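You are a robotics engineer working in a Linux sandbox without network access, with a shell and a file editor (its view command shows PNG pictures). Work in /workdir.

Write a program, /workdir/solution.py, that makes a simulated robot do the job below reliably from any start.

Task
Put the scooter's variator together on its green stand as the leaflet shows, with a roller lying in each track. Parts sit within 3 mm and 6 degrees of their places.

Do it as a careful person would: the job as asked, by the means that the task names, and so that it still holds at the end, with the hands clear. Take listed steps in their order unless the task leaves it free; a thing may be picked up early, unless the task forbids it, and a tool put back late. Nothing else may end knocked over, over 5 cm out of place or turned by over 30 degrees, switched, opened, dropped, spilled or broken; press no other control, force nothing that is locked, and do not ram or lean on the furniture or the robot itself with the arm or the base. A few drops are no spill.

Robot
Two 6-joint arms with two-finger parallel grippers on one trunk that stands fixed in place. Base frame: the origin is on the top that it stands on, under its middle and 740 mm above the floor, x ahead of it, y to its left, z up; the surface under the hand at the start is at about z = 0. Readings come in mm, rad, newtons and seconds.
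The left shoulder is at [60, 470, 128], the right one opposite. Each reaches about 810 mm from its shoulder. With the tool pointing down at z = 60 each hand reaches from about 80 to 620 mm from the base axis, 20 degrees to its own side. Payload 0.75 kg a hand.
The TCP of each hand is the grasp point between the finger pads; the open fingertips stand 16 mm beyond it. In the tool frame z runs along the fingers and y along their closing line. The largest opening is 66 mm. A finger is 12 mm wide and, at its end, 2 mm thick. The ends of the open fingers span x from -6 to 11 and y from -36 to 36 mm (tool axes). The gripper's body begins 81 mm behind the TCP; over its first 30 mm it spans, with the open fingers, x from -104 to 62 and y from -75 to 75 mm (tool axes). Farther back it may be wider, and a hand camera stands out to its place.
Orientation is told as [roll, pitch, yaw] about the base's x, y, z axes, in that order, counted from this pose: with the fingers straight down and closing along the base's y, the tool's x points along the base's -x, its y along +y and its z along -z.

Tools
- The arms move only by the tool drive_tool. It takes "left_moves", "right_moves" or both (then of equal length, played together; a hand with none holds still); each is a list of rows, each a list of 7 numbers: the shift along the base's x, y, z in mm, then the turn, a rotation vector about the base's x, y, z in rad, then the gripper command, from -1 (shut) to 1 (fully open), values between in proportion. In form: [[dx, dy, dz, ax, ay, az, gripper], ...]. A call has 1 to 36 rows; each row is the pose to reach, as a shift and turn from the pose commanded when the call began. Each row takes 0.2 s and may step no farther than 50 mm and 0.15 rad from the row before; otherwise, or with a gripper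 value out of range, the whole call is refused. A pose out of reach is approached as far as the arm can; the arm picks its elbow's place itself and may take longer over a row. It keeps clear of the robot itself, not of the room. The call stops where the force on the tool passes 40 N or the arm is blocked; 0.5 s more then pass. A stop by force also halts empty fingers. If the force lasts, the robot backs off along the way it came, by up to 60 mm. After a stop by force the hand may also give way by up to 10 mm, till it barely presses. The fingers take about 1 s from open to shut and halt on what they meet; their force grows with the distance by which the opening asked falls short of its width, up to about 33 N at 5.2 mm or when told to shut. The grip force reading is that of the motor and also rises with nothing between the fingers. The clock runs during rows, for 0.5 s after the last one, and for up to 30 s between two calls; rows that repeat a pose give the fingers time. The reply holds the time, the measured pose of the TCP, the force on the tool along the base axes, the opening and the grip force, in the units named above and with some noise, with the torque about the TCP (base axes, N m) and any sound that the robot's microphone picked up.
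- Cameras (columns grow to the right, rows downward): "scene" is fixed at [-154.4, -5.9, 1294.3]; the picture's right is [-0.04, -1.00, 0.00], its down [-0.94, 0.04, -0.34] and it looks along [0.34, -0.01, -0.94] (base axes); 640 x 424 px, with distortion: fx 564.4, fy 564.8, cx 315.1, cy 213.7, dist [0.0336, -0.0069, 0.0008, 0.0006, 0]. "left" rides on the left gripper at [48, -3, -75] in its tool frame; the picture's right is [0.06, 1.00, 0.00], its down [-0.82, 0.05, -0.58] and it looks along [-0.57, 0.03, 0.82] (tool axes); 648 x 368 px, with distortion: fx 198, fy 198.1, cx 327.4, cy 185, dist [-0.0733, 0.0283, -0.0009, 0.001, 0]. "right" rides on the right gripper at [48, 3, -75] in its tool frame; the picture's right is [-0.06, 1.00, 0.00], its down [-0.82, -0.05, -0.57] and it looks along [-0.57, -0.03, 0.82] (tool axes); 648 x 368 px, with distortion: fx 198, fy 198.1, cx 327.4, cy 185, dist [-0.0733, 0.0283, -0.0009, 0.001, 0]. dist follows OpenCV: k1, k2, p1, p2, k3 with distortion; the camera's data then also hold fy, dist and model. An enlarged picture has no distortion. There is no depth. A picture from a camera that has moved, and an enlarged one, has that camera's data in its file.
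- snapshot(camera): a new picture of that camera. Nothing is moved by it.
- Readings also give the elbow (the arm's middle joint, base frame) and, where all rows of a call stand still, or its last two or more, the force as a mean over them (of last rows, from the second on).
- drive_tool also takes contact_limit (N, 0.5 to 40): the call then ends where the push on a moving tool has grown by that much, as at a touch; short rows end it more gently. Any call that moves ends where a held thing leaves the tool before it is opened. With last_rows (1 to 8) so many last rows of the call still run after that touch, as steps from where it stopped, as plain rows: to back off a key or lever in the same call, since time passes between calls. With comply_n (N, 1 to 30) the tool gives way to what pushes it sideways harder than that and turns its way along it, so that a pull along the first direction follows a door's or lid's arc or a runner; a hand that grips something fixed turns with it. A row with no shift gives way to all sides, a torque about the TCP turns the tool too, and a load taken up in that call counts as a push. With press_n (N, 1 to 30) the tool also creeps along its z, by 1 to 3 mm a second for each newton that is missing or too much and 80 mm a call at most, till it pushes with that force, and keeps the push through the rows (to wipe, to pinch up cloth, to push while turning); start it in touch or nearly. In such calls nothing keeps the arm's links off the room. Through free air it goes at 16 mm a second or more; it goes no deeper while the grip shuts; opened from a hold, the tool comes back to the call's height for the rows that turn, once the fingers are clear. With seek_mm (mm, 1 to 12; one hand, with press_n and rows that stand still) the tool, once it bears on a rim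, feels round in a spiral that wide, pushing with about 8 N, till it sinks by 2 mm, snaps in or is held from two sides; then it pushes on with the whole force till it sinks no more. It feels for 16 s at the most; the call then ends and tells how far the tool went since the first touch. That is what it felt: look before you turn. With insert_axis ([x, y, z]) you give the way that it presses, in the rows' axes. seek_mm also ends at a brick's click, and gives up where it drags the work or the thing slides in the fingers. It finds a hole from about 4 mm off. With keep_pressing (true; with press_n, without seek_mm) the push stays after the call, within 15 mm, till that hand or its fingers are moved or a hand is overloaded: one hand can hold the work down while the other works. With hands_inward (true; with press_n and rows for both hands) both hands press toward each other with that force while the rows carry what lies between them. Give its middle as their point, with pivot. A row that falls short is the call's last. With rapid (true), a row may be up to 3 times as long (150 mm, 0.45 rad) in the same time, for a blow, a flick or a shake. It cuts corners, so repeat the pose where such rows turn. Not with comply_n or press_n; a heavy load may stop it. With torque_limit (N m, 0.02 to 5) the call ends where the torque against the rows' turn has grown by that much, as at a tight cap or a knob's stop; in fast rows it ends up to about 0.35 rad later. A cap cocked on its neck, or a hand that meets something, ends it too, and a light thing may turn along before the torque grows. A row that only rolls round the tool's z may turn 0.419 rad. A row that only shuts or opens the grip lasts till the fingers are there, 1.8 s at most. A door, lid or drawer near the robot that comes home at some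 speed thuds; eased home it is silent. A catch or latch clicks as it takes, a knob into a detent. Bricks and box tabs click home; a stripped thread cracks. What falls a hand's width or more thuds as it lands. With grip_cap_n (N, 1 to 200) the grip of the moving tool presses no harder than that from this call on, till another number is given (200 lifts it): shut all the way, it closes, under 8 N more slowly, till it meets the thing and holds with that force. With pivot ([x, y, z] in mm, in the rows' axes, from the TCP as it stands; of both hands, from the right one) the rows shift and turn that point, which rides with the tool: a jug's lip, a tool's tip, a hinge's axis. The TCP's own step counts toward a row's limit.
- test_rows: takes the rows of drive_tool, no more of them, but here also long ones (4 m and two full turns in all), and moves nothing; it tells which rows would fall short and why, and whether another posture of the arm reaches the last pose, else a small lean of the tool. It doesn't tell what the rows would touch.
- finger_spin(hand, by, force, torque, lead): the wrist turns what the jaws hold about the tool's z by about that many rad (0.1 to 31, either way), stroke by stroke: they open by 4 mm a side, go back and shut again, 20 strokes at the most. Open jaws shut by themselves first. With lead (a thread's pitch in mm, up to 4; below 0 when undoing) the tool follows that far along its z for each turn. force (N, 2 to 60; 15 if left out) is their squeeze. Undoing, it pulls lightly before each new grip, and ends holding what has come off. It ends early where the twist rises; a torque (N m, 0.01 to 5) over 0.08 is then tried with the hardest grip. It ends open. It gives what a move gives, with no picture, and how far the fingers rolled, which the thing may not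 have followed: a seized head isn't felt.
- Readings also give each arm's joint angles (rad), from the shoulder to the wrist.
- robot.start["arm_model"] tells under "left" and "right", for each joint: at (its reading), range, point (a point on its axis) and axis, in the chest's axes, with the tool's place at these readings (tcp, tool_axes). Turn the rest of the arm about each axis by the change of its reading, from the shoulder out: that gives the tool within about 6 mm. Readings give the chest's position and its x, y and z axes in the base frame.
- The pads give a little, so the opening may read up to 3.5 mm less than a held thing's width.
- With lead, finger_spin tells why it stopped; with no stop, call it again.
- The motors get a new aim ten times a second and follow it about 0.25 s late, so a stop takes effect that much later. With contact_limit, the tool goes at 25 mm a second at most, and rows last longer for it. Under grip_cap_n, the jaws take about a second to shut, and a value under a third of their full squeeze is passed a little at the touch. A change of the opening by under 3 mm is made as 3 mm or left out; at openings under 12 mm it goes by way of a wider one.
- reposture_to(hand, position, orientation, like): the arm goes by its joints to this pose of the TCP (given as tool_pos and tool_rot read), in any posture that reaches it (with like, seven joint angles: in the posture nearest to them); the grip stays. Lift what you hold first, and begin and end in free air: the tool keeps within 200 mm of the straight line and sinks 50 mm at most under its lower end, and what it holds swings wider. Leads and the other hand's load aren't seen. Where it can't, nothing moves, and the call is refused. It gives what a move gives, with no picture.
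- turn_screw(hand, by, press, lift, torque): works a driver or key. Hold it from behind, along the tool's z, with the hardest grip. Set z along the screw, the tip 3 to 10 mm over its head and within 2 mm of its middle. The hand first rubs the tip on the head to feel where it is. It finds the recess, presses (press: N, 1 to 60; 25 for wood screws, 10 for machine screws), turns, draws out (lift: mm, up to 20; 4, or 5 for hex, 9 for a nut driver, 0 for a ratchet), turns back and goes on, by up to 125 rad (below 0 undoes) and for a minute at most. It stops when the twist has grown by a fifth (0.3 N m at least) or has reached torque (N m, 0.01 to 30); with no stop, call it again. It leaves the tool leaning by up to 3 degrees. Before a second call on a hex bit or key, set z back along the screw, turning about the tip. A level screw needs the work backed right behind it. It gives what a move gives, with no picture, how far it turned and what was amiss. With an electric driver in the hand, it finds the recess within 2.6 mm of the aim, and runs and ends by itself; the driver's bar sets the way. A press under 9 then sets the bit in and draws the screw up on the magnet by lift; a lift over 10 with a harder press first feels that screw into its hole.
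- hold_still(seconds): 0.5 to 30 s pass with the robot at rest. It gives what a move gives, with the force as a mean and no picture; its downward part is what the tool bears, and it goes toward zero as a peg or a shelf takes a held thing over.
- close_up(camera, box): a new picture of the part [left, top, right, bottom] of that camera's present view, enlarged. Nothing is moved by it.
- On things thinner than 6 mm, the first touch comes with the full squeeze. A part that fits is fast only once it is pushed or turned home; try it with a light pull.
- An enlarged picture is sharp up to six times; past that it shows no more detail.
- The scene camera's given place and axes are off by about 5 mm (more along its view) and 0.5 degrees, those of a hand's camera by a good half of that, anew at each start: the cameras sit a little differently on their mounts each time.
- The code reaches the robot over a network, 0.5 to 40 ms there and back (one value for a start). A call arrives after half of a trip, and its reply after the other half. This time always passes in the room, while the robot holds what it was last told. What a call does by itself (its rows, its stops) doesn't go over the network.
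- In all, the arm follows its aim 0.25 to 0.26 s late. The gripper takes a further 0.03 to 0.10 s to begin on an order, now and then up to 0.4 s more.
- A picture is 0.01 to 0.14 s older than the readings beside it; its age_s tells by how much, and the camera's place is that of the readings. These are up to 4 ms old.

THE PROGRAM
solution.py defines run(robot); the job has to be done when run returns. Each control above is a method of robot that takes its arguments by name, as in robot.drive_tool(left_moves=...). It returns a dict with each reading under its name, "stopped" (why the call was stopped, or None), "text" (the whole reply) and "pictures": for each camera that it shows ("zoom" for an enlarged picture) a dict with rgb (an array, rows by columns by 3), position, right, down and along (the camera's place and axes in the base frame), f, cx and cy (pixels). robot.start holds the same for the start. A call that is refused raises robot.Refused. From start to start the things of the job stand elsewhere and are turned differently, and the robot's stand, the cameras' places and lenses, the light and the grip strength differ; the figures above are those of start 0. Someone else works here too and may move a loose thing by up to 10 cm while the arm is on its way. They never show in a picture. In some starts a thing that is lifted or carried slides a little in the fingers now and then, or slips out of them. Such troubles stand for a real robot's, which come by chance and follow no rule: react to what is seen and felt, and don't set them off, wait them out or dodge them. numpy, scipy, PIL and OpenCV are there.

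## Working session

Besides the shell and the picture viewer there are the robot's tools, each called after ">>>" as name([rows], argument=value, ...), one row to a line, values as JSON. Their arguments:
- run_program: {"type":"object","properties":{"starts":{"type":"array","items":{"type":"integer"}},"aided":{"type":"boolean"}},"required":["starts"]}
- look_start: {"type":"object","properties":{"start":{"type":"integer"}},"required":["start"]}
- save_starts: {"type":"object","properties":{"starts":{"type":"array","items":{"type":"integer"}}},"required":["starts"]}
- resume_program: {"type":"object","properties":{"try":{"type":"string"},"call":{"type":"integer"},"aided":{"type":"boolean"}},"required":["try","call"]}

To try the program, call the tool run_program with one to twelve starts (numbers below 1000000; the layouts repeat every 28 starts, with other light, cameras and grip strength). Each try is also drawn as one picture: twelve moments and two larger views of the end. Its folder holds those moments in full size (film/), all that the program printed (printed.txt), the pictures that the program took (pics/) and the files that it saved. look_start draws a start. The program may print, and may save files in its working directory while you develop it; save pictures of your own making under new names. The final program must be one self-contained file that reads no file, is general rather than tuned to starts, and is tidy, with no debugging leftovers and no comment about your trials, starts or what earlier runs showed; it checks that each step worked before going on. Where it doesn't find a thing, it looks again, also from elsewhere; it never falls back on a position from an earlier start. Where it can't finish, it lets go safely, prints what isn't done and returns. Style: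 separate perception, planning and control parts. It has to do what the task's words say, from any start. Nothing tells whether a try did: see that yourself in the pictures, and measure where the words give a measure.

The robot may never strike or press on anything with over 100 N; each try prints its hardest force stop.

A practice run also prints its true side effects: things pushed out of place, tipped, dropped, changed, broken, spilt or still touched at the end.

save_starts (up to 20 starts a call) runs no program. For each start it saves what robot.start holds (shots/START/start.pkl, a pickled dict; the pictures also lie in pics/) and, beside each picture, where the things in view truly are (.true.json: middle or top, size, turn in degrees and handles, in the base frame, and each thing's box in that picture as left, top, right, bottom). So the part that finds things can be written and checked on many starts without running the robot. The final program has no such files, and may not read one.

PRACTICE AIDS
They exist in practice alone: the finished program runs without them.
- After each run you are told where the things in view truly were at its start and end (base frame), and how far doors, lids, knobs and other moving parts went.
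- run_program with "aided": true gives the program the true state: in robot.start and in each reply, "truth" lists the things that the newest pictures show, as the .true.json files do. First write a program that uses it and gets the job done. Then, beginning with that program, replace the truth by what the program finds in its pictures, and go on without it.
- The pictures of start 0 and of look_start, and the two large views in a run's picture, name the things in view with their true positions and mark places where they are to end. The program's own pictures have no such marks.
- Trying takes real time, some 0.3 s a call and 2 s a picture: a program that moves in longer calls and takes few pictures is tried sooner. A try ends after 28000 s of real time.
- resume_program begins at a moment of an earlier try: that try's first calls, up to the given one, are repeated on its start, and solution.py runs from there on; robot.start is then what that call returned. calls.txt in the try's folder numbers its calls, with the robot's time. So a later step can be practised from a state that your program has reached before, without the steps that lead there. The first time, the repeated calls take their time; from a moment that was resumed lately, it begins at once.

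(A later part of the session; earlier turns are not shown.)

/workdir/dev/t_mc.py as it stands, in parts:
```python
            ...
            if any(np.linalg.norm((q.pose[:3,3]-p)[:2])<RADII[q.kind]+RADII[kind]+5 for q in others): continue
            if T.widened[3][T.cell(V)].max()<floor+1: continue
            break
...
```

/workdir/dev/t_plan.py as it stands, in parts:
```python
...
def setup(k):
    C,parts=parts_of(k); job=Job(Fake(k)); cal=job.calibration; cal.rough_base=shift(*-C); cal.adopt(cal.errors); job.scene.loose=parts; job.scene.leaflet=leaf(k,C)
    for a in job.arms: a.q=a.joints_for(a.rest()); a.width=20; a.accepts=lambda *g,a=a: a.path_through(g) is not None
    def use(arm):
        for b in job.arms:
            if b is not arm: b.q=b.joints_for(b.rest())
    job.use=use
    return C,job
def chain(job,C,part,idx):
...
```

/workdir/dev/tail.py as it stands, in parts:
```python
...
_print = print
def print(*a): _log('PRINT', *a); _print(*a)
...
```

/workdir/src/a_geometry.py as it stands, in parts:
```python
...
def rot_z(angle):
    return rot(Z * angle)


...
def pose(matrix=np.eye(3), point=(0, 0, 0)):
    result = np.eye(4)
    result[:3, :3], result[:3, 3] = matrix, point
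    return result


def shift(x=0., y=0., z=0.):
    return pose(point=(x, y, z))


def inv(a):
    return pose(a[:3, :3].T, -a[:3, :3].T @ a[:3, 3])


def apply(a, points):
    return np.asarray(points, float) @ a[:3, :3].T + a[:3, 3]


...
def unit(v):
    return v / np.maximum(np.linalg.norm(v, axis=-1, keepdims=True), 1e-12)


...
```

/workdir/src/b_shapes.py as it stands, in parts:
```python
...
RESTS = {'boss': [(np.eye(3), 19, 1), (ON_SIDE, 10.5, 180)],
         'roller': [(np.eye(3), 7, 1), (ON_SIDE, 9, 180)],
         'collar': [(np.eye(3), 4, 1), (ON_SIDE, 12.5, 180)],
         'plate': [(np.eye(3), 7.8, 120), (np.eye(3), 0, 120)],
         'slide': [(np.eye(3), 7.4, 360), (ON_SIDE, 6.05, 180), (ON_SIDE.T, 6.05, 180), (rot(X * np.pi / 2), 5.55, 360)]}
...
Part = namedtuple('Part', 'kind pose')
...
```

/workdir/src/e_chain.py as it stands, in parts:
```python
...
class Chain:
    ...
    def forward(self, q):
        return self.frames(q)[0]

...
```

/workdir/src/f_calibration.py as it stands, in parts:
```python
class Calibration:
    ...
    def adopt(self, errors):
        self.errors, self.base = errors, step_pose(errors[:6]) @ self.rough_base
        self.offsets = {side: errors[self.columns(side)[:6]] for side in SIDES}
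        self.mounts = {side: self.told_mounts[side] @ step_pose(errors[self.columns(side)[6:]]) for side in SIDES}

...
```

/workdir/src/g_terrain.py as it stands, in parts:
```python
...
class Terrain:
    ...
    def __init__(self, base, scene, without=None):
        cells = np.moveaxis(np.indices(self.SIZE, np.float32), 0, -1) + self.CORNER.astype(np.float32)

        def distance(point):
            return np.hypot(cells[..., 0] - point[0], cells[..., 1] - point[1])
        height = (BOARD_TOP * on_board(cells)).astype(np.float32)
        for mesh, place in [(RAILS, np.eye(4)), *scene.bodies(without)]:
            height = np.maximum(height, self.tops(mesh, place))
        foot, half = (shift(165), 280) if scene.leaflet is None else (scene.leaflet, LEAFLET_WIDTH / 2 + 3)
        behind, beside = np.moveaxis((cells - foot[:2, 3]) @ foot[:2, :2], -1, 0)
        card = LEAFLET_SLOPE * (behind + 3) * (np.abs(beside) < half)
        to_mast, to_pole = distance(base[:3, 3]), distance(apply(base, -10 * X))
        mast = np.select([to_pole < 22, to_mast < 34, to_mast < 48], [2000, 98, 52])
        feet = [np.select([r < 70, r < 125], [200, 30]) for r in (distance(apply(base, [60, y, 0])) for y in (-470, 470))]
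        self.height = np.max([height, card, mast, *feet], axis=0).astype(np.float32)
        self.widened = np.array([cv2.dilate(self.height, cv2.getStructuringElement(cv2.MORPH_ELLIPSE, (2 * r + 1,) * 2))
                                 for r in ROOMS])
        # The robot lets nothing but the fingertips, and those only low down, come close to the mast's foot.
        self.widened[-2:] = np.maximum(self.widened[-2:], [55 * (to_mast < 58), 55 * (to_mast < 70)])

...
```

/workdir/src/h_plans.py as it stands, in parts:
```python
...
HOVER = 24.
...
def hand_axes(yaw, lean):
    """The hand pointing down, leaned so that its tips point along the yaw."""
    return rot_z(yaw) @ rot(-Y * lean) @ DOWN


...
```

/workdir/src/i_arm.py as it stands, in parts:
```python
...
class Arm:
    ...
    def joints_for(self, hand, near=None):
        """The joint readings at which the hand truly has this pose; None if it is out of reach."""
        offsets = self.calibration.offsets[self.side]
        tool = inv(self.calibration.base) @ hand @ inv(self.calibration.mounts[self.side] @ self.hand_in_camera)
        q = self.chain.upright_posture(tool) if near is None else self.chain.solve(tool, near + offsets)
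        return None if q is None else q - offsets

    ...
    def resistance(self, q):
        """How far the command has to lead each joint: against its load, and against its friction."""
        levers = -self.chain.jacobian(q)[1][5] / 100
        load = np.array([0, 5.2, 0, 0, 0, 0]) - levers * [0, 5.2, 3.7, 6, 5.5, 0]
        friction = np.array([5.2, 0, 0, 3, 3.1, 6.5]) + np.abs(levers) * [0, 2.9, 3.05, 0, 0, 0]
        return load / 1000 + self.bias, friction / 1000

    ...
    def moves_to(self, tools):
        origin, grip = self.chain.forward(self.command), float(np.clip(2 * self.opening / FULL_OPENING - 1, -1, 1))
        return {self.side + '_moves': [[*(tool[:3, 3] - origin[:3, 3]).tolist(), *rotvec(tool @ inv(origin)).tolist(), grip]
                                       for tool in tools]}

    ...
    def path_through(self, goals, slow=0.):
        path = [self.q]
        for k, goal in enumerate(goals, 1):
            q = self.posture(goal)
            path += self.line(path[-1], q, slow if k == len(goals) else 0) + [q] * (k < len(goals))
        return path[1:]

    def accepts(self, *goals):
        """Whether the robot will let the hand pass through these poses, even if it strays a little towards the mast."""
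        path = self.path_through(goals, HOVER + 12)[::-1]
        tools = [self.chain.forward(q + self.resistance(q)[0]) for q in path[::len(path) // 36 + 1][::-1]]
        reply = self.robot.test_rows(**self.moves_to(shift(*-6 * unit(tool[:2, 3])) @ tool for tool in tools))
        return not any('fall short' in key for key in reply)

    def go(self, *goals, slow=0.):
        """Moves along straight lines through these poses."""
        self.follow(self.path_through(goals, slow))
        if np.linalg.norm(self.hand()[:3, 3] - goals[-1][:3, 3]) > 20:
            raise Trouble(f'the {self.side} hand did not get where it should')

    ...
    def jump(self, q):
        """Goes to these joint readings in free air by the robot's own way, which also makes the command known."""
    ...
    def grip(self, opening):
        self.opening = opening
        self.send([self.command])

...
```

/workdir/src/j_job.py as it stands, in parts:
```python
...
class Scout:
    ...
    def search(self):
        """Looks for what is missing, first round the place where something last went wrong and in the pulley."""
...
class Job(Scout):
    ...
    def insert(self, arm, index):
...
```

View /tmp/a.png

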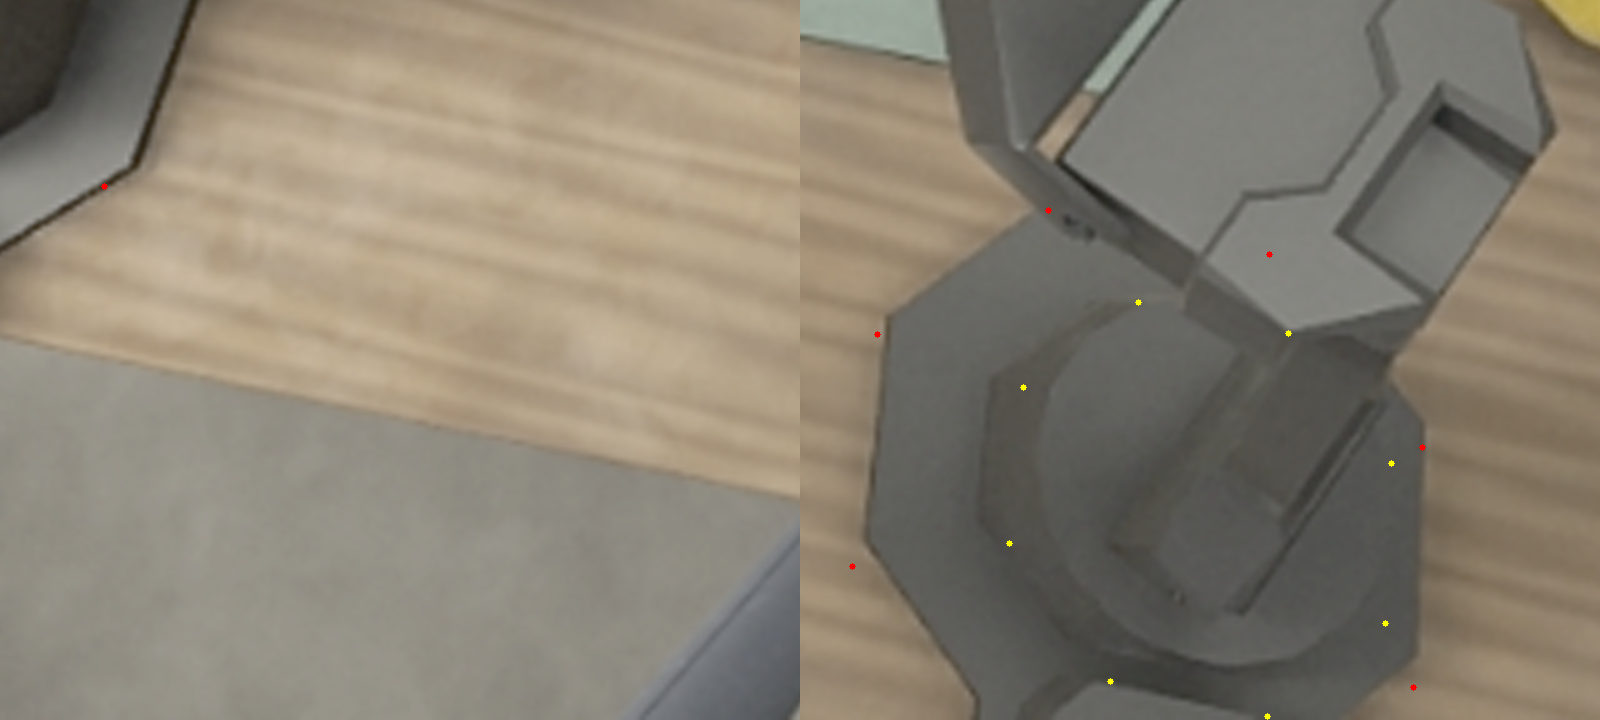

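```bash
cd /workdir && ls dev/x_*; cat dev/build.py; cat > dev/x_foot.py <<'EOF'


def _run(robot):
    job = Job(robot); job.calibration.rough_base = np.eye(4); job.calibration.adopt(job.calibration.errors)
    arm = job.arms[0]; foot = np.array([60, -470, 0.])
    for az in (22.5, 45, 67.5, 90):
        u = rot_z(np.radians(az)) @ X
        for turn, lean in ((0, -20), (0, -40), (180, 25), (90, 0), (90, 30), (45, -30)):
            axes = hand_axes(np.radians(az + turn), np.radians(lean))
            start = pose(axes, foot + 210 * u + 40 * Z); q = arm.joints_for(start)
            if q is None: _print(az, turn, lean, 'no start'); continue
            arm.opening = 25
            try: arm.jump(q); arm.grip(25)
            except Exception as e: _print(az, turn, lean, 'refused', str(e)[:80]); continue
            out = []
            for z in (6, 30):
                rs = np.arange(170, 95, -2.5)
                tools = [pose(axes, foot + r * u + z * Z) @ inv(job.calibration.mounts['right'] @ arm.hand_in_camera) for r in rs]
                r = robot.test_rows(**arm.moves_to(tools)); t = r['text']
                import re
                m = re.search(r'row (\d+)', t) if 'every row is in reach' not in t else None
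                out.append('z%d: %s' % (z, 'all' if not m else '%.0f %s' % (rs[int(m.group(1)) - 1], t[m.end():m.end() + 60].replace('\n', ' '))))
            _print(az, turn, lean, ' | '.join(out))
EOF
python dev/build.py dev/x_foot.py
```

```text
dev/x_drop.py
import glob,sys
src='\n\n'.join(open(f).read().rstrip('\n')+'\n' for f in sorted(glob.glob('/workdir/src/*.py')))
if 'final' not in sys.argv: src+=open('/workdir/dev/tail.py').read()
for a in sys.argv[1:]:
    if a.endswith('.py'): src+=open(a).read()
open('/workdir/solution.py','w').write(src); compile(src,'solution.py','exec'); print(src.count('\n'),'lines')
2154 lines
```

>>> run_program(starts=[0], aided=true)

```text
start 0: the program ran to its end; ended at 47 s after 80 calls; force stops 0; side effects: none; picture: runs/045_start0/film.png
truly, at the start (base frame, mm): pulley boss middle [300.0, -215.0, 28.0], turned -115.0 degrees; roller weight middle [125.0, -47.0, 9.0], turned -105.0 degrees; roller weight middle [213.0, -59.0, 18.0], turned 28.0 degrees; roller weight middle [228.0, 179.0, 18.0], turned -172.0 degrees; roller weight middle [268.0, 127.0, 18.0], turned 58.0 degrees; roller weight middle [210.0, -126.0, 18.0], turned 79.0 degrees; roller weight middle [331.0, 175.0, 18.0], turned -84.0 degrees; slide piece middle [363.0, 54.0, 17.0], turned -132.0 degrees; slide piece middle [498.0, 144.0, 8.0], turned 158.0 degrees; slide piece middle [460.0, 137.0, 17.0], turned -14.0 degrees; ramp plate middle [310.0, -295.0, 23.0], turned -90.0 degrees; thrust collar middle [453.0, -13.0, 13.0], turned -127.0 degrees; variator pulley middle [325.0, -80.0, 47.0], turned -90.0 degrees; variator job board middle [340.0, -80.0, 15.0], turned -90.0 degrees; leaflet middle [619.0, -114.0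, 133.0], turned -92.0 degrees
truly, at the end (base frame, mm): pulley boss middle [300.0, -215.0, 28.0], turned -115.0 degrees; roller weight middle [125.0, -47.0, 9.0], turned -105.0 degrees; roller weight middle [213.0, -59.0, 18.0], turned 28.0 degrees; roller weight middle [228.0, 179.0, 18.0], turned -172.0 degrees; roller weight middle [268.0, 127.0, 18.0], turned 58.0 degrees; roller weight middle [210.0, -126.0, 18.0], turned 79.0 degrees; roller weight middle [331.0, 175.0, 18.0], turned -84.0 degrees; slide piece middle [363.0, 54.0, 17.0], turned -132.0 degrees; slide piece middle [498.0, 144.0, 8.0], turned 158.0 degrees; slide piece middle [460.0, 137.0, 17.0], turned -14.0 degrees; ramp plate middle [310.0, -295.0, 23.0], turned -90.0 degrees; thrust collar middle [453.0, -13.0, 13.0], turned -127.0 degrees; variator pulley middle [325.0, -80.0, 47.0], turned -90.0 degrees; variator job board middle [340.0, -80.0, 15.0], turned -90.0 degrees; yellow cloth middle [304.0, -577.0, 20.0], its own corners [[372.0, -480.0, 1.0], [299.0, -541.0, 1.0], [166.0, -579.0, 1.0], [406.0, -653.0, 1.0]], 32% lying open
4, 15, 16, 17, 18 | z30: 148 , 11, 12, 13, 14, 15, 16, 17, 18, 19, 20, 21, 22, 23, 24, 25
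22.5 45 -30 z6: 128 , 19, 20, 21, 22, 23, 24, 25, 26, 27, 28, 29, 30 (row 18: th | z30: 128 , 19, 20, 21, 22, 23, 24, 25, 26, 27, 28, 29, 30 (row 18: th
45 0 -20 z6: 112 , 25, 26, 27, 28, 29, 30 (row 24: the arm would meet the rob | z30: 118 , 23, 24, 25, 26, 27, 28, 29, 30 (row 22: the arm would meet
45 0 -40 z6: 102 , 29, 30 (row 28: the arm would meet the robot's body; short | z30: 115 , 24, 25, 26, 27, 28, 29, 30 (row 23: the arm would meet the
45 180 25 no start
45 90 0 z6: 152 , 9, 10, 11, 12, 13, 14, 15, 16, 17, 18, 19, 20, 21, 22, 23, | z30: 150 , 10, 11, 12, 13, 14, 15, 16, 17, 18, 19, 20, 21, 22, 23, 24
45 90 30 z6: 170 , 2, 3, 4, 5, 6, 7, 8, 9, 10, 11, 12, 13, 14, 15, 16, 17, 18 | z30: 150 , 10, 11, 12, 13, 14, 15, 16, 17, 18, 19, 20, 21, 22, 23, 24
45 45 -30 z6: 122 , 21, 22, 23, 24, 25, 26, 27, 28, 29, 30 (row 20: the arm wo | z30: 125 , 20, 21, 22, 23, 24, 25, 26, 27, 28, 29, 30 (row 19: the ar
67.5 0 -20 z6: 108 , 27, 28, 29, 30 (row 26: the arm would meet the robot's bod | z30: 110 , 26, 27, 28, 29, 30 (row 25: the arm would meet the robot's
67.5 0 -40 z6: all | z30: 110 , 26, 27, 28, 29, 30 (row 25: the arm would meet the robot's
67.5 180 25 no start
67.5 90 0 z6: 145 , 12, 13, 14, 15, 16, 17, 18, 19, 20, 21, 22, 23, 24, 25, 26 | z30: 142 , 13, 14, 15, 16, 17, 18, 19, 20, 21, 22, 23, 24, 25, 26, 27
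67.5 90 30 z6: 170 , 2, 3, 4, 5, 6, 7, 8, 9, 10, 11, 12, 13, 14, 15, 16, 17, 18 | z30: 145 , 12, 13, 14, 15, 16, 17, 18, 19, 20, 21, 22, 23, 24, 25, 26
67.5 45 -30 z6: 118 , 23, 24, 25, 26, 27, 28, 29, 30 (row 22: the arm would meet | z30: 115 , 24, 25, 26, 27, 28, 29, 30 (row 23: the arm would meet the
90 0 -20 z6: 108 , 27, 28, 29, 30 (row 26: the arm would meet the robot's bod | z30: 110 , 26, 27, 28, 29, 30 (row 25: the arm would meet the robot's
90 0 -40 z6: 98  (row 30: the arm would meet the robot's body; short by 4.0  | z30: 110 , 26, 27, 28, 29, 30 (row 25: the arm would meet the robot's
90 180 25 no start
90 90 0 z6: 148 , 11, 12, 13, 14, 15, 16, 17, 18, 19, 20, 21, 22, 23, 24, 25 | z30: 145 , 12, 13, 14, 15, 16, 17, 18, 19, 20, 21, 22, 23, 24, 25, 26
90 90 30 z6: 168 , 3, 4, 5, 6, 7, 8, 9, 10, 11, 12, 13, 14, 15, 16, 17, 18, 1 | z30: 140 , 14, 15, 16, 17, 18, 19, 20, 21, 22, 23, 24, 25, 26, 27, 28
90 45 -30 z6: 125 , 20, 21, 22, 23, 24, 25, 26, 27, 28, 29, 30 (row 19: the ar | z30: 125 , 20, 21, 22, 23, 24, 25, 26, 27, 28, 29, 30 (row 19: the ar
```

```bash
cd /workdir && python - <<'EOF'
import sys; sys.path.insert(0,'/workdir/dev'); from ed import *
sub('src/g_terrain.py','''        feet = [np.select([r < 70, r < 125], [200, 30]) for r in (distance(apply(base, [60, y, 0])) for y in (-470, 470))]
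''','''        ahead, aside = np.abs(np.moveaxis((cells - base[:2, 3]) @ base[:2, :2] - [60, 0], -1, 0))
        aside = np.abs(aside - 470)
        octagon = np.max([ahead, aside, (ahead + aside) / np.sqrt(2)], axis=0)
        feet = np.select([octagon < 70, octagon < 102], [200, 14])
''')
sub('src/g_terrain.py','[height, card, mast, *feet]','[height, card, mast, feet]')
cut('src/i_arm.py','    def accepts(self','    def go(self','''    def accepts(self, *goals):
        """Whether the robot will let the hand pass through these poses, even if it strays towards the mast or its foot."""
        def strayed(tool):
            nearest = min(-tool[:2, 3], self.chain.points[0, :2] - tool[:2, 3], key=np.linalg.norm)
            return shift(*6 * unit(nearest)) @ tool
        path = self.path_through(goals, HOVER + 12)[::-1]
        tools = [self.chain.forward(q + self.resistance(q)[0]) for q in path[::len(path) // 36 + 1][::-1]]
        return not any('fall short' in key for key in self.robot.test_rows(**self.moves_to(map(strayed, tools))))

''')
EOF
cd dev; python - <<'EOF'
from t_plan import *
C,job=setup(24); rng=np.random.default_rng(0)
for kind,rest,idx in (('roller',1,1),('roller',0,1),('boss',0,0),('boss',1,0),('slide',0,7)):
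  for r in (122,135,160):
    s='%s%d r%d '%(kind,rest,r)
    for az in (30,50,67,90,110):
        p=np.array([60,-470,0])+rot_z(np.radians(az))@X*(r+8*(kind=='boss'))-C; M,lift,_=RESTS[kind][rest]
        part=Part(kind,pose(rot_z(rng.uniform(0,6.28))@M,p+lift*Z)); job.scene.loose=[part]; job.scene.seated=set(range(idx))
        for a in job.arms: a.q=a.joints_for(a.rest())
        c=chain(job,C,part,idx); s+='%-18s'%('FAIL' if 'FAIL' in c else c.replace(' ',''))
    print(s,flush=True)
EOF
```

```text
roller1 r122 r+40n             r-20              r-40              r-20              R-20r             
roller1 r135 r-10              r-40              r-30              r-10              r-10              
roller1 r160 r                 r                 r                 r                 r                 
roller0 r122 R-40r             R-40r             R-40r             R-40r             R-40r             
roller0 r135 R-40r             R-40r             R-40r             R-40r             R-40r             
roller0 r160 FAIL              R-40r             R-40r             R-40r             R-40r             
boss0 r122 R-20b             R-10b             R-20b             R-10b             R-20b             
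boss0 r135 b                 R-10b             b                 b                 b                 
boss0 r160 b                 b                 b                 b                 b                 
boss1 r122 R-30R-40b         R-40b             R-40b             R-40b             R-40b             
boss1 r135 R-40b             R-40b             R-40b             R-40b             R-40b             
boss1 r160 FAIL              R-40b             R-40b             R-40b             R-40b             
slide0 r122 R-20s             R-20s             R-20s             R-30s             R-20s             
slide0 r135 R-20s             R-10s             R-10s             R-10s             R-30s             
slide0 r160 FAIL              s                 s                 s                 R-10s             
```

```bash
cd /workdir && python dev/build.py && cd dev && sed -e 's/if T.widened\[3\]\[T.cell(V)\].max()<floor+1: continue/P=p+C\n            if 120<P[0]<440 and -300<P[1]<200: continue/' t_mc.py > t_mc2.py && (OMP_NUM_THREADS=1 nice python t_mc2.py 3 1000 > /tmp/mc3.txt 2>&1 &)
```

```text
2136 lines
```

>>> run_program(starts=[292,293,294,295,296,297,298,299,301,302,303,304])

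```text
start 292: the program ran to its end; ended at 734 s after 454 calls; force stops 0; side effects: none; picture: runs/046_start292/film.png
truly, at the start (base frame, mm): pulley boss middle [174.0, -37.0, 28.0], turned 169.0 degrees; roller weight middle [133.0, 44.0, 7.0], turned 60.0 degrees; roller weight middle [157.0, 88.0, 18.0], turned 45.0 degrees; roller weight middle [290.0, 191.0, 18.0], turned 3.0 degrees; roller weight middle [221.0, 66.0, 18.0], turned 33.0 degrees; roller weight middle [88.0, 33.0, 9.0], turned -21.0 degrees; roller weight middle [158.0, 175.0, 18.0], turned 10.0 degrees; slide piece middle [394.0, -177.0, 17.0], turned -38.0 degrees; slide piece middle [316.0, 146.0, 17.0], turned -169.0 degrees; slide piece middle [340.0, 318.0, 8.0], turned 152.0 degrees; ramp plate middle [260.0, -295.0, 23.0], turned -90.0 degrees; thrust collar middle [375.0, -255.0, 13.0], turned -178.0 degrees; variator pulley middle [275.0, -80.0, 47.0], turned -90.0 degrees; variator job board middle [290.0, -80.0, 15.0], turned -90.0 degrees; leaflet middle [550.0, -68.0, 133.0], turned -91.0 degrees
truly, at the end (base frame, mm): pulley boss middle [275.0, -80.0, 44.0], turned 169.0 degrees; roller weight middle [250.0, -79.0, 54.0], turned 0.0 degrees; roller weight middle [288.0, -101.0, 54.0], turned 120.0 degrees; roller weight middle [263.0, -58.0, 54.0], turned 120.0 degrees; roller weight middle [262.0, -101.0, 54.0], turned 60.0 degrees; slide piece middle [306.0, -62.0, 62.0], turned 30.0 degrees; slide piece middle [245.0, -62.0, 62.0], turned 150.0 degrees; slide piece middle [275.0, -115.0, 62.0], turned -90.0 degrees; ramp plate middle [275.0, -79.0, 69.0], turned -90.0 degrees; thrust collar middle [275.0, -79.0, 78.0], turned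 -142.0 degrees; yellow cloth middle [254.0, -577.0, 20.0], its own corners [[322.0, -480.0, 1.0], [249.0, -541.0, 1.0], [116.0, -579.0, 1.0], [356.0, -653.0, 1.0]], 32% lying open; variator pulley middle [275.0, -80.0, 47.0], turned -90.0 degrees; variator job board middle [290.0, -80.0, 15.0], turned -90.0 degrees; leaflet middle [550.0, -68.0, 133.0], turned -91.0 degrees
Setback: a boss is not where it was
The variator is put together.

start 293: the program ran to its end; ended at 668 s after 425 calls; force stops 0; side effects: none; picture: runs/046_start293/film.png
truly, at the start (base frame, mm): pulley boss middle [304.0, 1.0, 29.0], turned -115.0 degrees; roller weight middle [291.0, -256.0, 18.0], turned -76.0 degrees; roller weight middle [184.0, -107.0, 7.0], turned -76.0 degrees; roller weight middle [284.0, 151.0, 18.0], turned -178.0 degrees; roller weight middle [215.0, 51.0, 18.0], turned 102.0 degrees; roller weight middle [271.0, 108.0, 18.0], turned 30.0 degrees; roller weight middle [319.0, 154.0, 18.0], turned 91.0 degrees; slide piece middle [450.0, -246.0, 17.0], turned 103.0 degrees; slide piece middle [409.0, 233.0, 8.0], turned -120.0 degrees; slide piece middle [435.0, 125.0, 17.0], turned 150.0 degrees; ramp plate middle [310.0, -345.0, 23.0], turned -90.0 degrees; thrust collar middle [381.0, -305.0, 13.0], turned -19.0 degrees; variator pulley middle [325.0, -130.0, 47.0], turned -90.0 degrees; variator job board middle [340.0, -130.0, 15.0], turned -90.0 degrees; leaflet middle [632.0, -154.0, 133.0], turned -90.0 degrees
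truly, at the end (base frame, mm): pulley boss middle [325.0, -130.0, 44.0], turned -145.0 degrees; roller weight middle [349.0, -131.0, 54.0], turned 180.0 degrees; roller weight middle [312.0, -151.0, 54.0], turned 60.0 degrees; roller weight middle [312.0, -109.0, 54.0], turned 119.0 degrees; roller weight middle [301.0, -130.0, 54.0], turned 0.0 degrees; roller weight middle [337.0, -152.0, 54.0], turned 119.0 degrees; slide piece middle [355.0, -112.0, 62.0], turned 30.0 degrees; slide piece middle [325.0, -165.0, 62.0], turned -90.0 degrees; slide piece middle [294.0, -112.0, 62.0], turned 150.0 degrees; ramp plate middle [324.0, -130.0, 69.0], turned -90.0 degrees; thrust collar middle [325.0, -130.0, 78.0], turned 12.0 degrees; yellow cloth middle [304.0, -627.0, 20.0], its own corners [[372.0, -530.0, 1.0], [299.0, -591.0, 1.0], [166.0, -629.0, 1.0], [406.0, -703.0, 1.0]], 32% lying open; variator pulley middle [324.0, -130.0, 47.0], turned -90.0 degrees; variator job board middle [340.0, -130.0, 15.0], turned -90.0 degrees; leaflet middle [632.0, -154.0, 133.0], turned -90.0 degrees
Setback: a slide is not where it was
The variator is put together.

start 294: the program ran to its end; ended at 611 s after 410 calls; force stops 0; side effects: none; picture: runs/046_start294/film.png
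truly, at the start (base frame, mm): pulley boss middle [155.0, -262.0, 19.0], turned 58.0 degrees; roller weight middle [183.0, -82.0, 9.0], turned 115.0 degrees; roller weight middle [126.0, 98.0, 9.0], turned -16.0 degrees; roller weight middle [280.0, 146.0, 18.0], turned -114.0 degrees; roller weight middle [185.0, 73.0, 9.0], turned 178.0 degrees; roller weight middle [315.0, 65.0, 18.0], turned -90.0 degrees; roller weight middle [342.0, 155.0, 18.0], turned 34.0 degrees; slide piece middle [451.0, -40.0, 17.0], turned -39.0 degrees; slide piece middle [442.0, 255.0, 8.0], turned -120.0 degrees; slide piece middle [484.0, 124.0, 6.0], turned -100.0 degrees; ramp plate middle [310.0, -345.0, 23.0], turned -90.0 degrees; thrust collar middle [410.0, -291.0, 13.0], turned 52.0 degrees; variator pulley middle [325.0, -130.0, 47.0], turned -90.0 degrees; variator job board middle [340.0, -130.0, 15.0], turned -90.0 degrees; leaflet middle [613.0, -152.0, 133.0], turned -87.0 degrees
truly, at the end (base frame, mm): pulley boss middle [325.0, -130.0, 44.0], turned 35.0 degrees; roller weight middle [349.0, -130.0, 54.0], turned 0.0 degrees; roller weight middle [313.0, -109.0, 54.0], turned -60.0 degrees; roller weight middle [312.0, -151.0, 54.0], turned -120.0 degrees; roller weight middle [337.0, -108.0, 54.0], turned -120.0 degrees; roller weight middle [300.0, -130.0, 54.0], turned 180.0 degrees; roller weight middle [338.0, -152.0, 54.0], turned 120.0 degrees; slide piece middle [356.0, -113.0, 62.0], turned 30.0 degrees; slide piece middle [294.0, -112.0, 62.0], turned 150.0 degrees; slide piece middle [325.0, -165.0, 62.0], turned -90.0 degrees; ramp plate middle [325.0, -130.0, 69.0], turned -90.0 degrees; thrust collar middle [325.0, -130.0, 78.0], turned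 79.0 degrees; yellow cloth middle [304.0, -628.0, 20.0], its own corners [[371.0, -530.0, 1.0], [299.0, -591.0, 1.0], [166.0, -629.0, 1.0], [406.0, -703.0, 1.0]], 32% lying open; variator pulley middle [325.0, -130.0, 47.0], turned -90.0 degrees; variator job board middle [340.0, -130.0, 15.0], turned -90.0 degrees; leaflet middle [613.0, -152.0, 133.0], turned -87.0 degrees
Setback: a slide is not where it was
The variator is put together.

start 295: the program ran to its end; ended at 567 s after 382 calls; force stops 0; side effects: none; picture: runs/046_start295/film.png
truly, at the start (base frame, mm): pulley boss middle [103.0, -96.0, 19.0], turned 137.0 degrees; roller weight middle [216.0, -140.0, 18.0], turned -22.0 degrees; roller weight middle [208.0, -242.0, 18.0], turned 51.0 degrees; roller weight middle [250.0, 125.0, 18.0], turned -90.0 degrees; roller weight middle [217.0, 24.0, 18.0], turned -160.0 degrees; roller weight middle [290.0, 55.0, 18.0], turned -66.0 degrees; roller weight middle [208.0, 135.0, 18.0], turned -108.0 degrees; slide piece middle [371.0, -20.0, 17.0], turned -163.0 degrees; slide piece middle [371.0, 128.0, 17.0], turned 65.0 degrees; slide piece middle [509.0, 183.0, 8.0], turned 39.0 degrees; ramp plate middle [310.0, -345.0, 23.0], turned -90.0 degrees; thrust collar middle [451.0, -109.0, 13.0], turned 80.0 degrees; variator pulley middle [325.0, -130.0, 47.0], turned -90.0 degrees; variator job board middle [340.0, -130.0, 15.0], turned -90.0 degrees; leaflet middle [612.0, -71.0, 133.0], turned -95.0 degrees
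truly, at the end (base frame, mm): roller weight middle [337.0, -108.0, 54.0], turned 60.0 degrees; roller weight middle [349.0, -130.0, 54.0], turned 0.0 degrees; roller weight middle [313.0, -151.0, 54.0], turned -120.0 degrees; roller weight middle [313.0, -108.0, 54.0], turned -61.0 degrees; roller weight middle [301.0, -130.0, 54.0], turned 0.0 degrees; roller weight middle [338.0, -152.0, 54.0], turned -60.0 degrees; slide piece middle [356.0, -112.0, 62.0], turned 30.0 degrees; slide piece middle [294.0, -112.0, 62.0], turned 150.0 degrees; slide piece middle [325.0, -165.0, 62.0], turned -90.0 degrees; ramp plate middle [325.0, -129.0, 69.0], turned -90.0 degrees; thrust collar middle [325.0, -130.0, 78.0], turned 78.0 degrees; yellow cloth middle [304.0, -627.0, 20.0], its own corners [[372.0, -530.0, 1.0], [299.0, -591.0, 1.0], [166.0, -629.0, 1.0], [406.0, -703.0, 1.0]], 32% lying open; variator pulley middle [325.0, -130.0, 47.0], turned -90.0 degrees; variator job board middle [340.0, -130.0, 15.0], turned -90.0 degrees
Setback: there is no way to take a roller
The variator is put together.

start 296: the program ran to its end; ended at 532 s after 364 calls; force stops 0; side effects: none; picture: runs/046_start296/film.png
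truly, at the start (base frame, mm): pulley boss middle [134.0, -75.0, 19.0], turned -175.0 degrees; roller weight middle [99.0, 13.0, 9.0], turned 89.0 degrees; roller weight middle [229.0, -142.0, 18.0], turned 32.0 degrees; roller weight middle [227.0, 85.0, 18.0], turned 103.0 degrees; roller weight middle [230.0, -248.0, 18.0], turned -10.0 degrees; roller weight middle [292.0, -69.0, 18.0], turned -142.0 degrees; roller weight middle [280.0, 106.0, 18.0], turned -176.0 degrees; slide piece middle [463.0, -217.0, 17.0], turned -151.0 degrees; slide piece middle [379.0, 92.0, 17.0], turned -41.0 degrees; slide piece middle [377.0, 165.0, 8.0], turned -24.0 degrees; ramp plate middle [310.0, -395.0, 23.0], turned -90.0 degrees; thrust collar middle [425.0, -273.0, 13.0], turned -179.0 degrees; variator pulley middle [325.0, -180.0, 47.0], turned -90.0 degrees; variator job board middle [340.0, -180.0, 15.0], turned -90.0 degrees; leaflet middle [619.0, -233.0, 133.0], turned -92.0 degrees
truly, at the end (base frame, mm): roller weight middle [337.0, -159.0, 54.0], turned 60.0 degrees; roller weight middle [313.0, -200.0, 54.0], turned 60.0 degrees; roller weight middle [350.0, -180.0, 54.0], turned 0.0 degrees; roller weight middle [313.0, -159.0, 54.0], turned -60.0 degrees; roller weight middle [338.0, -201.0, 54.0], turned 120.0 degrees; slide piece middle [356.0, -162.0, 62.0], turned 30.0 degrees; slide piece middle [294.0, -162.0, 62.0], turned 151.0 degrees; slide piece middle [325.0, -215.0, 62.0], turned -90.0 degrees; ramp plate middle [325.0, -179.0, 69.0], turned -90.0 degrees; thrust collar middle [325.0, -180.0, 78.0], turned -150.0 degrees; variator pulley middle [325.0, -180.0, 47.0], turned -90.0 degrees; variator job board middle [340.0, -180.0,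 15.0], turned -90.0 degrees; yellow cloth middle [304.0, -677.0, 20.0], its own corners [[372.0, -580.0, 1.0], [300.0, -641.0, 1.0], [166.0, -679.0, 1.0], [406.0, -753.0, 1.0]], 32% lying open; leaflet middle [619.0, -233.0, 133.0], turned -92.0 degrees
The variator is put together.

start 297: the program ran to its end; ended at 579 s after 397 calls; force stops 0; side effects: none; picture: runs/046_start297/film.png
truly, at the start (base frame, mm): pulley boss middle [284.0, -66.0, 28.0], turned -9.0 degrees; roller weight middle [183.0, -41.0, 9.0], turned -69.0 degrees; roller weight middle [229.0, -258.0, 18.0], turned 136.0 degrees; roller weight middle [325.0, 139.0, 9.0], turned -177.0 degrees; roller weight middle [215.0, -202.0, 18.0], turned -35.0 degrees; roller weight middle [265.0, 13.0, 18.0], turned 165.0 degrees; roller weight middle [312.0, 108.0, 18.0], turned -102.0 degrees; slide piece middle [428.0, -86.0, 17.0], turned -113.0 degrees; slide piece middle [387.0, 51.0, 17.0], turned 31.0 degrees; slide piece middle [428.0, 79.0, 17.0], turned -62.0 degrees; ramp plate middle [310.0, -395.0, 23.0], turned -90.0 degrees; thrust collar middle [423.0, -292.0, 13.0], turned 75.0 degrees; variator pulley middle [325.0, -180.0, 47.0], turned -90.0 degrees; variator job board middle [340.0, -180.0, 15.0], turned -90.0 degrees; leaflet middle [622.0, -94.0, 133.0], turned -91.0 degrees
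truly, at the end (base frame, mm): pulley boss middle [325.0, -180.0, 44.0], turned -29.0 degrees; roller weight middle [313.0, -159.0, 54.0], turned -60.0 degrees; roller weight middle [350.0, -180.0, 54.0], turned -180.0 degrees; roller weight middle [337.0, -201.0, 54.0], turned 122.0 degrees; roller weight middle [336.0, -159.0, 54.0], turned 60.0 degrees; roller weight middle [300.0, -180.0, 54.0], turned 0.0 degrees; roller weight middle [313.0, -202.0, 54.0], turned -120.0 degrees; slide piece middle [356.0, -162.0, 62.0], turned 30.0 degrees; slide piece middle [294.0, -162.0, 62.0], turned 150.0 degrees; slide piece middle [325.0, -215.0, 62.0], turned -90.0 degrees; ramp plate middle [325.0, -180.0, 69.0], turned -90.0 degrees; thrust collar middle [325.0, -180.0, 78.0], turned 105.0 degrees; variator pulley middle [325.0, -180.0, 47.0], turned -90.0 degrees; variator job board middle [340.0, -180.0, 15.0], turned -90.0 degrees; yellow cloth middle [304.0, -678.0, 20.0], its own corners [[371.0, -580.0, 1.0], [299.0, -641.0, 1.0], [166.0, -679.0, 1.0], [406.0, -753.0, 1.0]], 32% lying open
Setback: a roller is not where it was
The variator is put together.

start 298: the program ran to its end; ended at 613 s after 402 calls; force stops 0; side effects: none; picture: runs/046_start298/film.png
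truly, at the start (base frame, mm): pulley boss middle [214.0, -93.0, 28.0], turned 89.0 degrees; roller weight middle [283.0, -29.0, 18.0], turned 115.0 degrees; roller weight middle [210.0, -245.0, 18.0], turned 158.0 degrees; roller weight middle [283.0, 67.0, 18.0], turned -38.0 degrees; roller weight middle [213.0, -3.0, 18.0], turned 121.0 degrees; roller weight middle [245.0, 47.0, 18.0], turned 87.0 degrees; roller weight middle [320.0, 102.0, 18.0], turned 138.0 degrees; slide piece middle [492.0, -86.0, 6.0], turned 177.0 degrees; slide piece middle [470.0, -1.0, 17.0], turned -153.0 degrees; slide piece middle [363.0, 65.0, 17.0], turned 85.0 degrees; ramp plate middle [310.0, -395.0, 23.0], turned -90.0 degrees; thrust collar middle [463.0, -331.0, 13.0], turned 145.0 degrees; variator pulley middle [325.0, -180.0, 47.0], turned -90.0 degrees; variator job board middle [340.0, -180.0, 15.0], turned -90.0 degrees; leaflet middle [611.0, -193.0, 133.0], turned -92.0 degrees
truly, at the end (base frame, mm): pulley boss middle [325.0, -180.0, 44.0], turned 89.0 degrees; roller weight middle [313.0, -158.0, 54.0], turned 120.0 degrees; roller weight middle [349.0, -180.0, 54.0], turned -180.0 degrees; roller weight middle [312.0, -202.0, 54.0], turned 60.0 degrees; roller weight middle [337.0, -159.0, 54.0], turned 60.0 degrees; roller weight middle [300.0, -180.0, 54.0], turned 0.0 degrees; roller weight middle [337.0, -202.0, 54.0], turned 120.0 degrees; slide piece middle [355.0, -162.0, 62.0], turned 30.0 degrees; slide piece middle [325.0, -216.0, 62.0], turned -90.0 degrees; slide piece middle [295.0, -162.0, 62.0], turned 150.0 degrees; ramp plate middle [325.0, -179.0, 69.0], turned -91.0 degrees; thrust collar middle [325.0, -180.0, 78.0], turned 172.0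 degrees; variator pulley middle [325.0, -180.0, 47.0], turned -90.0 degrees; variator job board middle [340.0, -180.0, 15.0], turned -90.0 degrees; yellow cloth middle [304.0, -677.0, 20.0], its own corners [[372.0, -580.0, 1.0], [300.0, -641.0, 1.0], [166.0, -679.0, 1.0], [406.0, -753.0, 1.0]], 32% lying open; leaflet middle [611.0, -193.0, 133.0], turned -92.0 degrees
The variator is put together.

start 299: the program ran to its end; ended at 596 s after 408 calls; force stops 0; side effects: none; picture: runs/046_start299/film.png
truly, at the start (base frame, mm): pulley boss middle [124.0, -150.0, 19.0], turned -36.0 degrees; roller weight middle [247.0, -188.0, 18.0], turned -89.0 degrees; roller weight middle [167.0, 118.0, 9.0], turned 116.0 degrees; roller weight middle [223.0, 177.0, 18.0], turned -168.0 degrees; roller weight middle [288.0, -207.0, 18.0], turned -97.0 degrees; roller weight middle [212.0, 141.0, 18.0], turned -117.0 degrees; roller weight middle [232.0, 207.0, 18.0], turned 177.0 degrees; slide piece middle [429.0, -198.0, 17.0], turned 92.0 degrees; slide piece middle [382.0, 153.0, 17.0], turned 134.0 degrees; slide piece middle [463.0, 126.0, 17.0], turned -173.0 degrees; ramp plate middle [310.0, -295.0, 23.0], turned -90.0 degrees; thrust collar middle [448.0, -133.0, 13.0], turned -55.0 degrees; variator pulley middle [325.0, -80.0, 47.0], turned -90.0 degrees; variator job board middle [340.0, -80.0, 15.0], turned -90.0 degrees; leaflet middle [614.0, -62.0, 133.0], turned -93.0 degrees
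truly, at the end (base frame, mm): roller weight middle [350.0, -80.0, 54.0], turned 180.0 degrees; roller weight middle [313.0, -58.0, 54.0], turned 120.0 degrees; roller weight middle [313.0, -101.0, 54.0], turned -120.0 degrees; roller weight middle [337.0, -59.0, 54.0], turned -120.0 degrees; roller weight middle [300.0, -80.0, 54.0], turned 180.0 degrees; roller weight middle [337.0, -102.0, 54.0], turned 120.0 degrees; slide piece middle [356.0, -63.0, 62.0], turned 30.0 degrees; slide piece middle [295.0, -62.0, 62.0], turned 150.0 degrees; slide piece middle [325.0, -116.0, 62.0], turned -90.0 degrees; ramp plate middle [325.0, -80.0, 69.0], turned -90.0 degrees; thrust collar middle [325.0, -80.0, 78.0], turned -24.0 degrees; yellow cloth middle [304.0, -578.0, 20.0], its own corners [[371.0, -480.0, 1.0], [299.0, -541.0, 1.0], [166.0, -579.0, 1.0], [406.0, -653.0, 1.0]], 32% lying open; variator pulley middle [325.0, -80.0, 47.0], turned -90.0 degrees; variator job board middle [340.0, -80.0, 15.0], turned -90.0 degrees
The variator is put together.

start 301: the program ran to its end; ended at 677 s after 428 calls; force stops 0; side effects: none; picture: runs/046_start301/film.png
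truly, at the start (base frame, mm): pulley boss middle [173.0, -40.0, 10.0], turned -90.0 degrees; roller weight middle [210.0, -177.0, 18.0], turned -44.0 degrees; roller weight middle [186.0, 7.0, 7.0], turned 126.0 degrees; roller weight middle [294.0, 157.0, 18.0], turned 149.0 degrees; roller weight middle [133.0, -195.0, 9.0], turned -105.0 degrees; roller weight middle [292.0, -23.0, 18.0], turned -106.0 degrees; roller weight middle [254.0, 157.0, 18.0], turned 65.0 degrees; slide piece middle [349.0, -255.0, 17.0], turned 69.0 degrees; slide piece middle [488.0, 191.0, 8.0], turned -140.0 degrees; slide piece middle [385.0, 218.0, 8.0], turned 147.0 degrees; ramp plate middle [310.0, -345.0, 23.0], turned -90.0 degrees; thrust collar middle [455.0, -192.0, 13.0], turned 92.0 degrees; variator pulley middle [325.0, -130.0, 47.0], turned -90.0 degrees; variator job board middle [340.0, -130.0, 15.0], turned -90.0 degrees; leaflet middle [611.0, -164.0, 133.0], turned -95.0 degrees
truly, at the end (base frame, mm): pulley boss middle [325.0, -130.0, 44.0], turned -173.0 degrees; roller weight middle [337.0, -109.0, 54.0], turned -120.0 degrees; roller weight middle [313.0, -109.0, 54.0], turned -60.0 degrees; roller weight middle [337.0, -152.0, 54.0], turned -60.0 degrees; roller weight middle [349.0, -130.0, 54.0], turned 180.0 degrees; roller weight middle [300.0, -130.0, 54.0], turned 180.0 degrees; roller weight middle [313.0, -151.0, 54.0], turned 60.0 degrees; slide piece middle [356.0, -112.0, 62.0], turned 30.0 degrees; slide piece middle [295.0, -112.0, 62.0], turned 150.0 degrees; slide piece middle [325.0, -165.0, 62.0], turned -90.0 degrees; ramp plate middle [325.0, -129.0, 69.0], turned -90.0 degrees; thrust collar middle [325.0, -130.0, 78.0], turned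 111.0 degrees; yellow cloth middle [304.0, -627.0, 20.0], its own corners [[372.0, -530.0, 1.0], [299.0, -591.0, 1.0], [166.0, -629.0, 1.0], [406.0, -703.0, 1.0]], 32% lying open; variator pulley middle [325.0, -130.0, 47.0], turned -90.0 degrees; variator job board middle [340.0, -130.0, 15.0], turned -90.0 degrees; leaflet middle [611.0, -164.0, 133.0], turned -95.0 degrees
Setback: a slide is not where it was
The variator is put together.

start 302: the program ran to its end; ended at 711 s after 519 calls; force stops 0; side effects: none; picture: runs/046_start302/film.png
truly, at the start (base frame, mm): pulley boss middle [170.0, -96.0, 11.0], turned 90.0 degrees; roller weight middle [124.0, -288.0, 9.0], turned 165.0 degrees; roller weight middle [277.0, -5.0, 18.0], turned -9.0 degrees; roller weight middle [177.0, 101.0, 9.0], turned 8.0 degrees; roller weight middle [214.0, -145.0, 18.0], turned 152.0 degrees; roller weight middle [234.0, -291.0, 18.0], turned 158.0 degrees; roller weight middle [309.0, 98.0, 18.0], turned 88.0 degrees; slide piece middle [439.0, -160.0, 17.0], turned 1.0 degrees; slide piece middle [387.0, 187.0, 8.0], turned -100.0 degrees; ramp plate middle [310.0, -395.0, 23.0], turned -90.0 degrees; thrust collar middle [439.0, -297.0, 13.0], turned -176.0 degrees; variator pulley middle [325.0, -180.0, 47.0], turned -90.0 degrees; variator job board middle [340.0, -180.0, 15.0], turned -90.0 degrees; leaflet middle [607.0, -116.0, 133.0], turned -86.0 degrees
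truly, at the end (base frame, mm): pulley boss middle [325.0, -180.0, 44.0], turned -6.0 degrees; roller weight middle [301.0, -180.0, 54.0], turned 0.0 degrees; roller weight middle [312.0, -201.0, 54.0], turned -120.0 degrees; roller weight middle [312.0, -159.0, 54.0], turned 120.0 degrees; roller weight middle [338.0, -158.0, 54.0], turned -120.0 degrees; roller weight middle [337.0, -202.0, 54.0], turned 123.0 degrees; slide piece middle [355.0, -162.0, 62.0], turned 30.0 degrees; slide piece middle [294.0, -162.0, 62.0], turned 150.0 degrees; slide piece middle [325.0, -215.0, 62.0], turned -90.0 degrees; ramp plate middle [325.0, -179.0, 69.0], turned -90.0 degrees; thrust collar middle [325.0, -180.0, 78.0], turned -147.0 degrees; variator pulley middle [325.0, -180.0, 47.0], turned -90.0 degrees; variator job board middle [340.0, -180.0, 15.0], turned -90.0 degrees; yellow cloth middle [304.0, -677.0, 20.0], its own corners [[372.0, -580.0, 1.0], [300.0, -641.0, 1.0], [166.0, -679.0, 1.0], [406.0, -753.0, 1.0]], 32% lying open; leaflet middle [607.0, -116.0, 133.0], turned -86.0 degrees
Setback: the right arm was stopped: stopped in row 3 (right hand): the held thing left the tool; the commanded pose is now the measured one
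Setback: a boss is not where it was
Setback: a boss is not where it was
The variator is put together.

start 303: the program ran to its end; ended at 698 s after 442 calls; force stops 0; side effects: none; picture: runs/046_start303/film.png
truly, at the start (base frame, mm): pulley boss middle [179.0, -210.0, 11.0], turned 90.0 degrees; roller weight middle [123.0, 15.0, 9.0], turned -72.0 degrees; roller weight middle [129.0, -81.0, 9.0], turned -33.0 degrees; roller weight middle [183.0, 175.0, 7.0], turned 114.0 degrees; roller weight middle [217.0, -75.0, 18.0], turned 170.0 degrees; roller weight middle [162.0, 60.0, 9.0], turned 38.0 degrees; roller weight middle [291.0, 174.0, 18.0], turned -180.0 degrees; slide piece middle [430.0, -199.0, 17.0], turned 20.0 degrees; slide piece middle [404.0, 85.0, 17.0], turned -91.0 degrees; slide piece middle [467.0, 207.0, 17.0], turned -32.0 degrees; ramp plate middle [310.0, -295.0, 23.0], turned -90.0 degrees; thrust collar middle [441.0, -24.0, 13.0], turned -13.0 degrees; variator pulley middle [325.0, -80.0, 47.0], turned -90.0 degrees; variator job board middle [340.0, -80.0, 15.0], turned -90.0 degrees; leaflet middle [609.0, -14.0, 133.0], turned -89.0 degrees
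truly, at the end (base frame, mm): pulley boss middle [325.0, -80.0, 44.0], turned -1.0 degrees; roller weight middle [313.0, -59.0, 54.0], turned -60.0 degrees; roller weight middle [313.0, -100.0, 54.0], turned 61.0 degrees; roller weight middle [337.0, -58.0, 54.0], turned -120.0 degrees; roller weight middle [300.0, -80.0, 54.0], turned 0.0 degrees; roller weight middle [338.0, -102.0, 54.0], turned -59.0 degrees; slide piece middle [356.0, -62.0, 62.0], turned 30.0 degrees; slide piece middle [294.0, -62.0, 62.0], turned 150.0 degrees; slide piece middle [325.0, -115.0, 62.0], turned -90.0 degrees; ramp plate middle [325.0, -80.0, 69.0], turned -90.0 degrees; thrust collar middle [325.0, -80.0, 78.0], turned -9.0 degrees; yellow cloth middle [304.0, -577.0, 20.0], its own corners [[372.0, -480.0, 1.0], [299.0, -541.0, 1.0], [166.0, -579.0, 1.0], [406.0, -653.0, 1.0]], 32% lying open; variator pulley middle [325.0, -80.0, 47.0], turned -90.0 degrees; variator job board middle [340.0, -80.0, 15.0], turned -90.0 degrees
The variator is put together.

start 304: the program ran to its end; ended at 541 s after 379 calls; force stops 0; side effects: none; picture: runs/046_start304/film.png
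truly, at the start (base frame, mm): pulley boss middle [224.0, -55.0, 28.0], turned -76.0 degrees; roller weight middle [143.0, -19.0, 9.0], turned 160.0 degrees; roller weight middle [173.0, -189.0, 9.0], turned 70.0 degrees; roller weight middle [345.0, 84.0, 18.0], turned -76.0 degrees; roller weight middle [131.0, -281.0, 9.0], turned -174.0 degrees; roller weight middle [170.0, -69.0, 9.0], turned 33.0 degrees; roller weight middle [215.0, 93.0, 18.0], turned -146.0 degrees; slide piece middle [447.0, -243.0, 17.0], turned -130.0 degrees; slide piece middle [518.0, 80.0, 8.0], turned 140.0 degrees; slide piece middle [477.0, 177.0, 8.0], turned -99.0 degrees; ramp plate middle [310.0, -395.0, 23.0], turned -90.0 degrees; thrust collar middle [369.0, -39.0, 13.0], turned -148.0 degrees; variator pulley middle [325.0, -180.0, 47.0], turned -90.0 degrees; variator job board middle [340.0, -180.0, 15.0], turned -90.0 degrees; leaflet middle [614.0, -238.0, 133.0], turned -94.0 degrees
truly, at the end (base frame, mm): pulley boss middle [325.0, -180.0, 44.0], turned -108.0 degrees; roller weight middle [301.0, -180.0, 54.0], turned 0.0 degrees; roller weight middle [337.0, -159.0, 54.0], turned 60.0 degrees; roller weight middle [337.0, -202.0, 54.0], turned -60.0 degrees; roller weight middle [349.0, -180.0, 54.0], turned 179.0 degrees; roller weight middle [313.0, -159.0, 54.0], turned 120.0 degrees; roller weight middle [313.0, -200.0, 54.0], turned -120.0 degrees; slide piece middle [356.0, -162.0, 62.0], turned 30.0 degrees; slide piece middle [295.0, -162.0, 62.0], turned 150.0 degrees; slide piece middle [325.0, -215.0, 62.0], turned -90.0 degrees; ramp plate middle [325.0, -179.0, 69.0], turned -90.0 degrees; thrust collar middle [325.0, -179.0, 78.0], turned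 -149.0 degrees; variator pulley middle [325.0, -180.0, 47.0], turned -90.0 degrees; variator job board middle [340.0, -180.0, 15.0], turned -90.0 degrees; yellow cloth middle [304.0, -677.0, 20.0], its own corners [[372.0, -580.0, 1.0], [300.0, -641.0, 1.0], [166.0, -679.0, 1.0], [406.0, -753.0, 1.0]], 32% lying open; leaflet middle [614.0, -238.0, 133.0], turned -94.0 degrees
The variator is put together.
```

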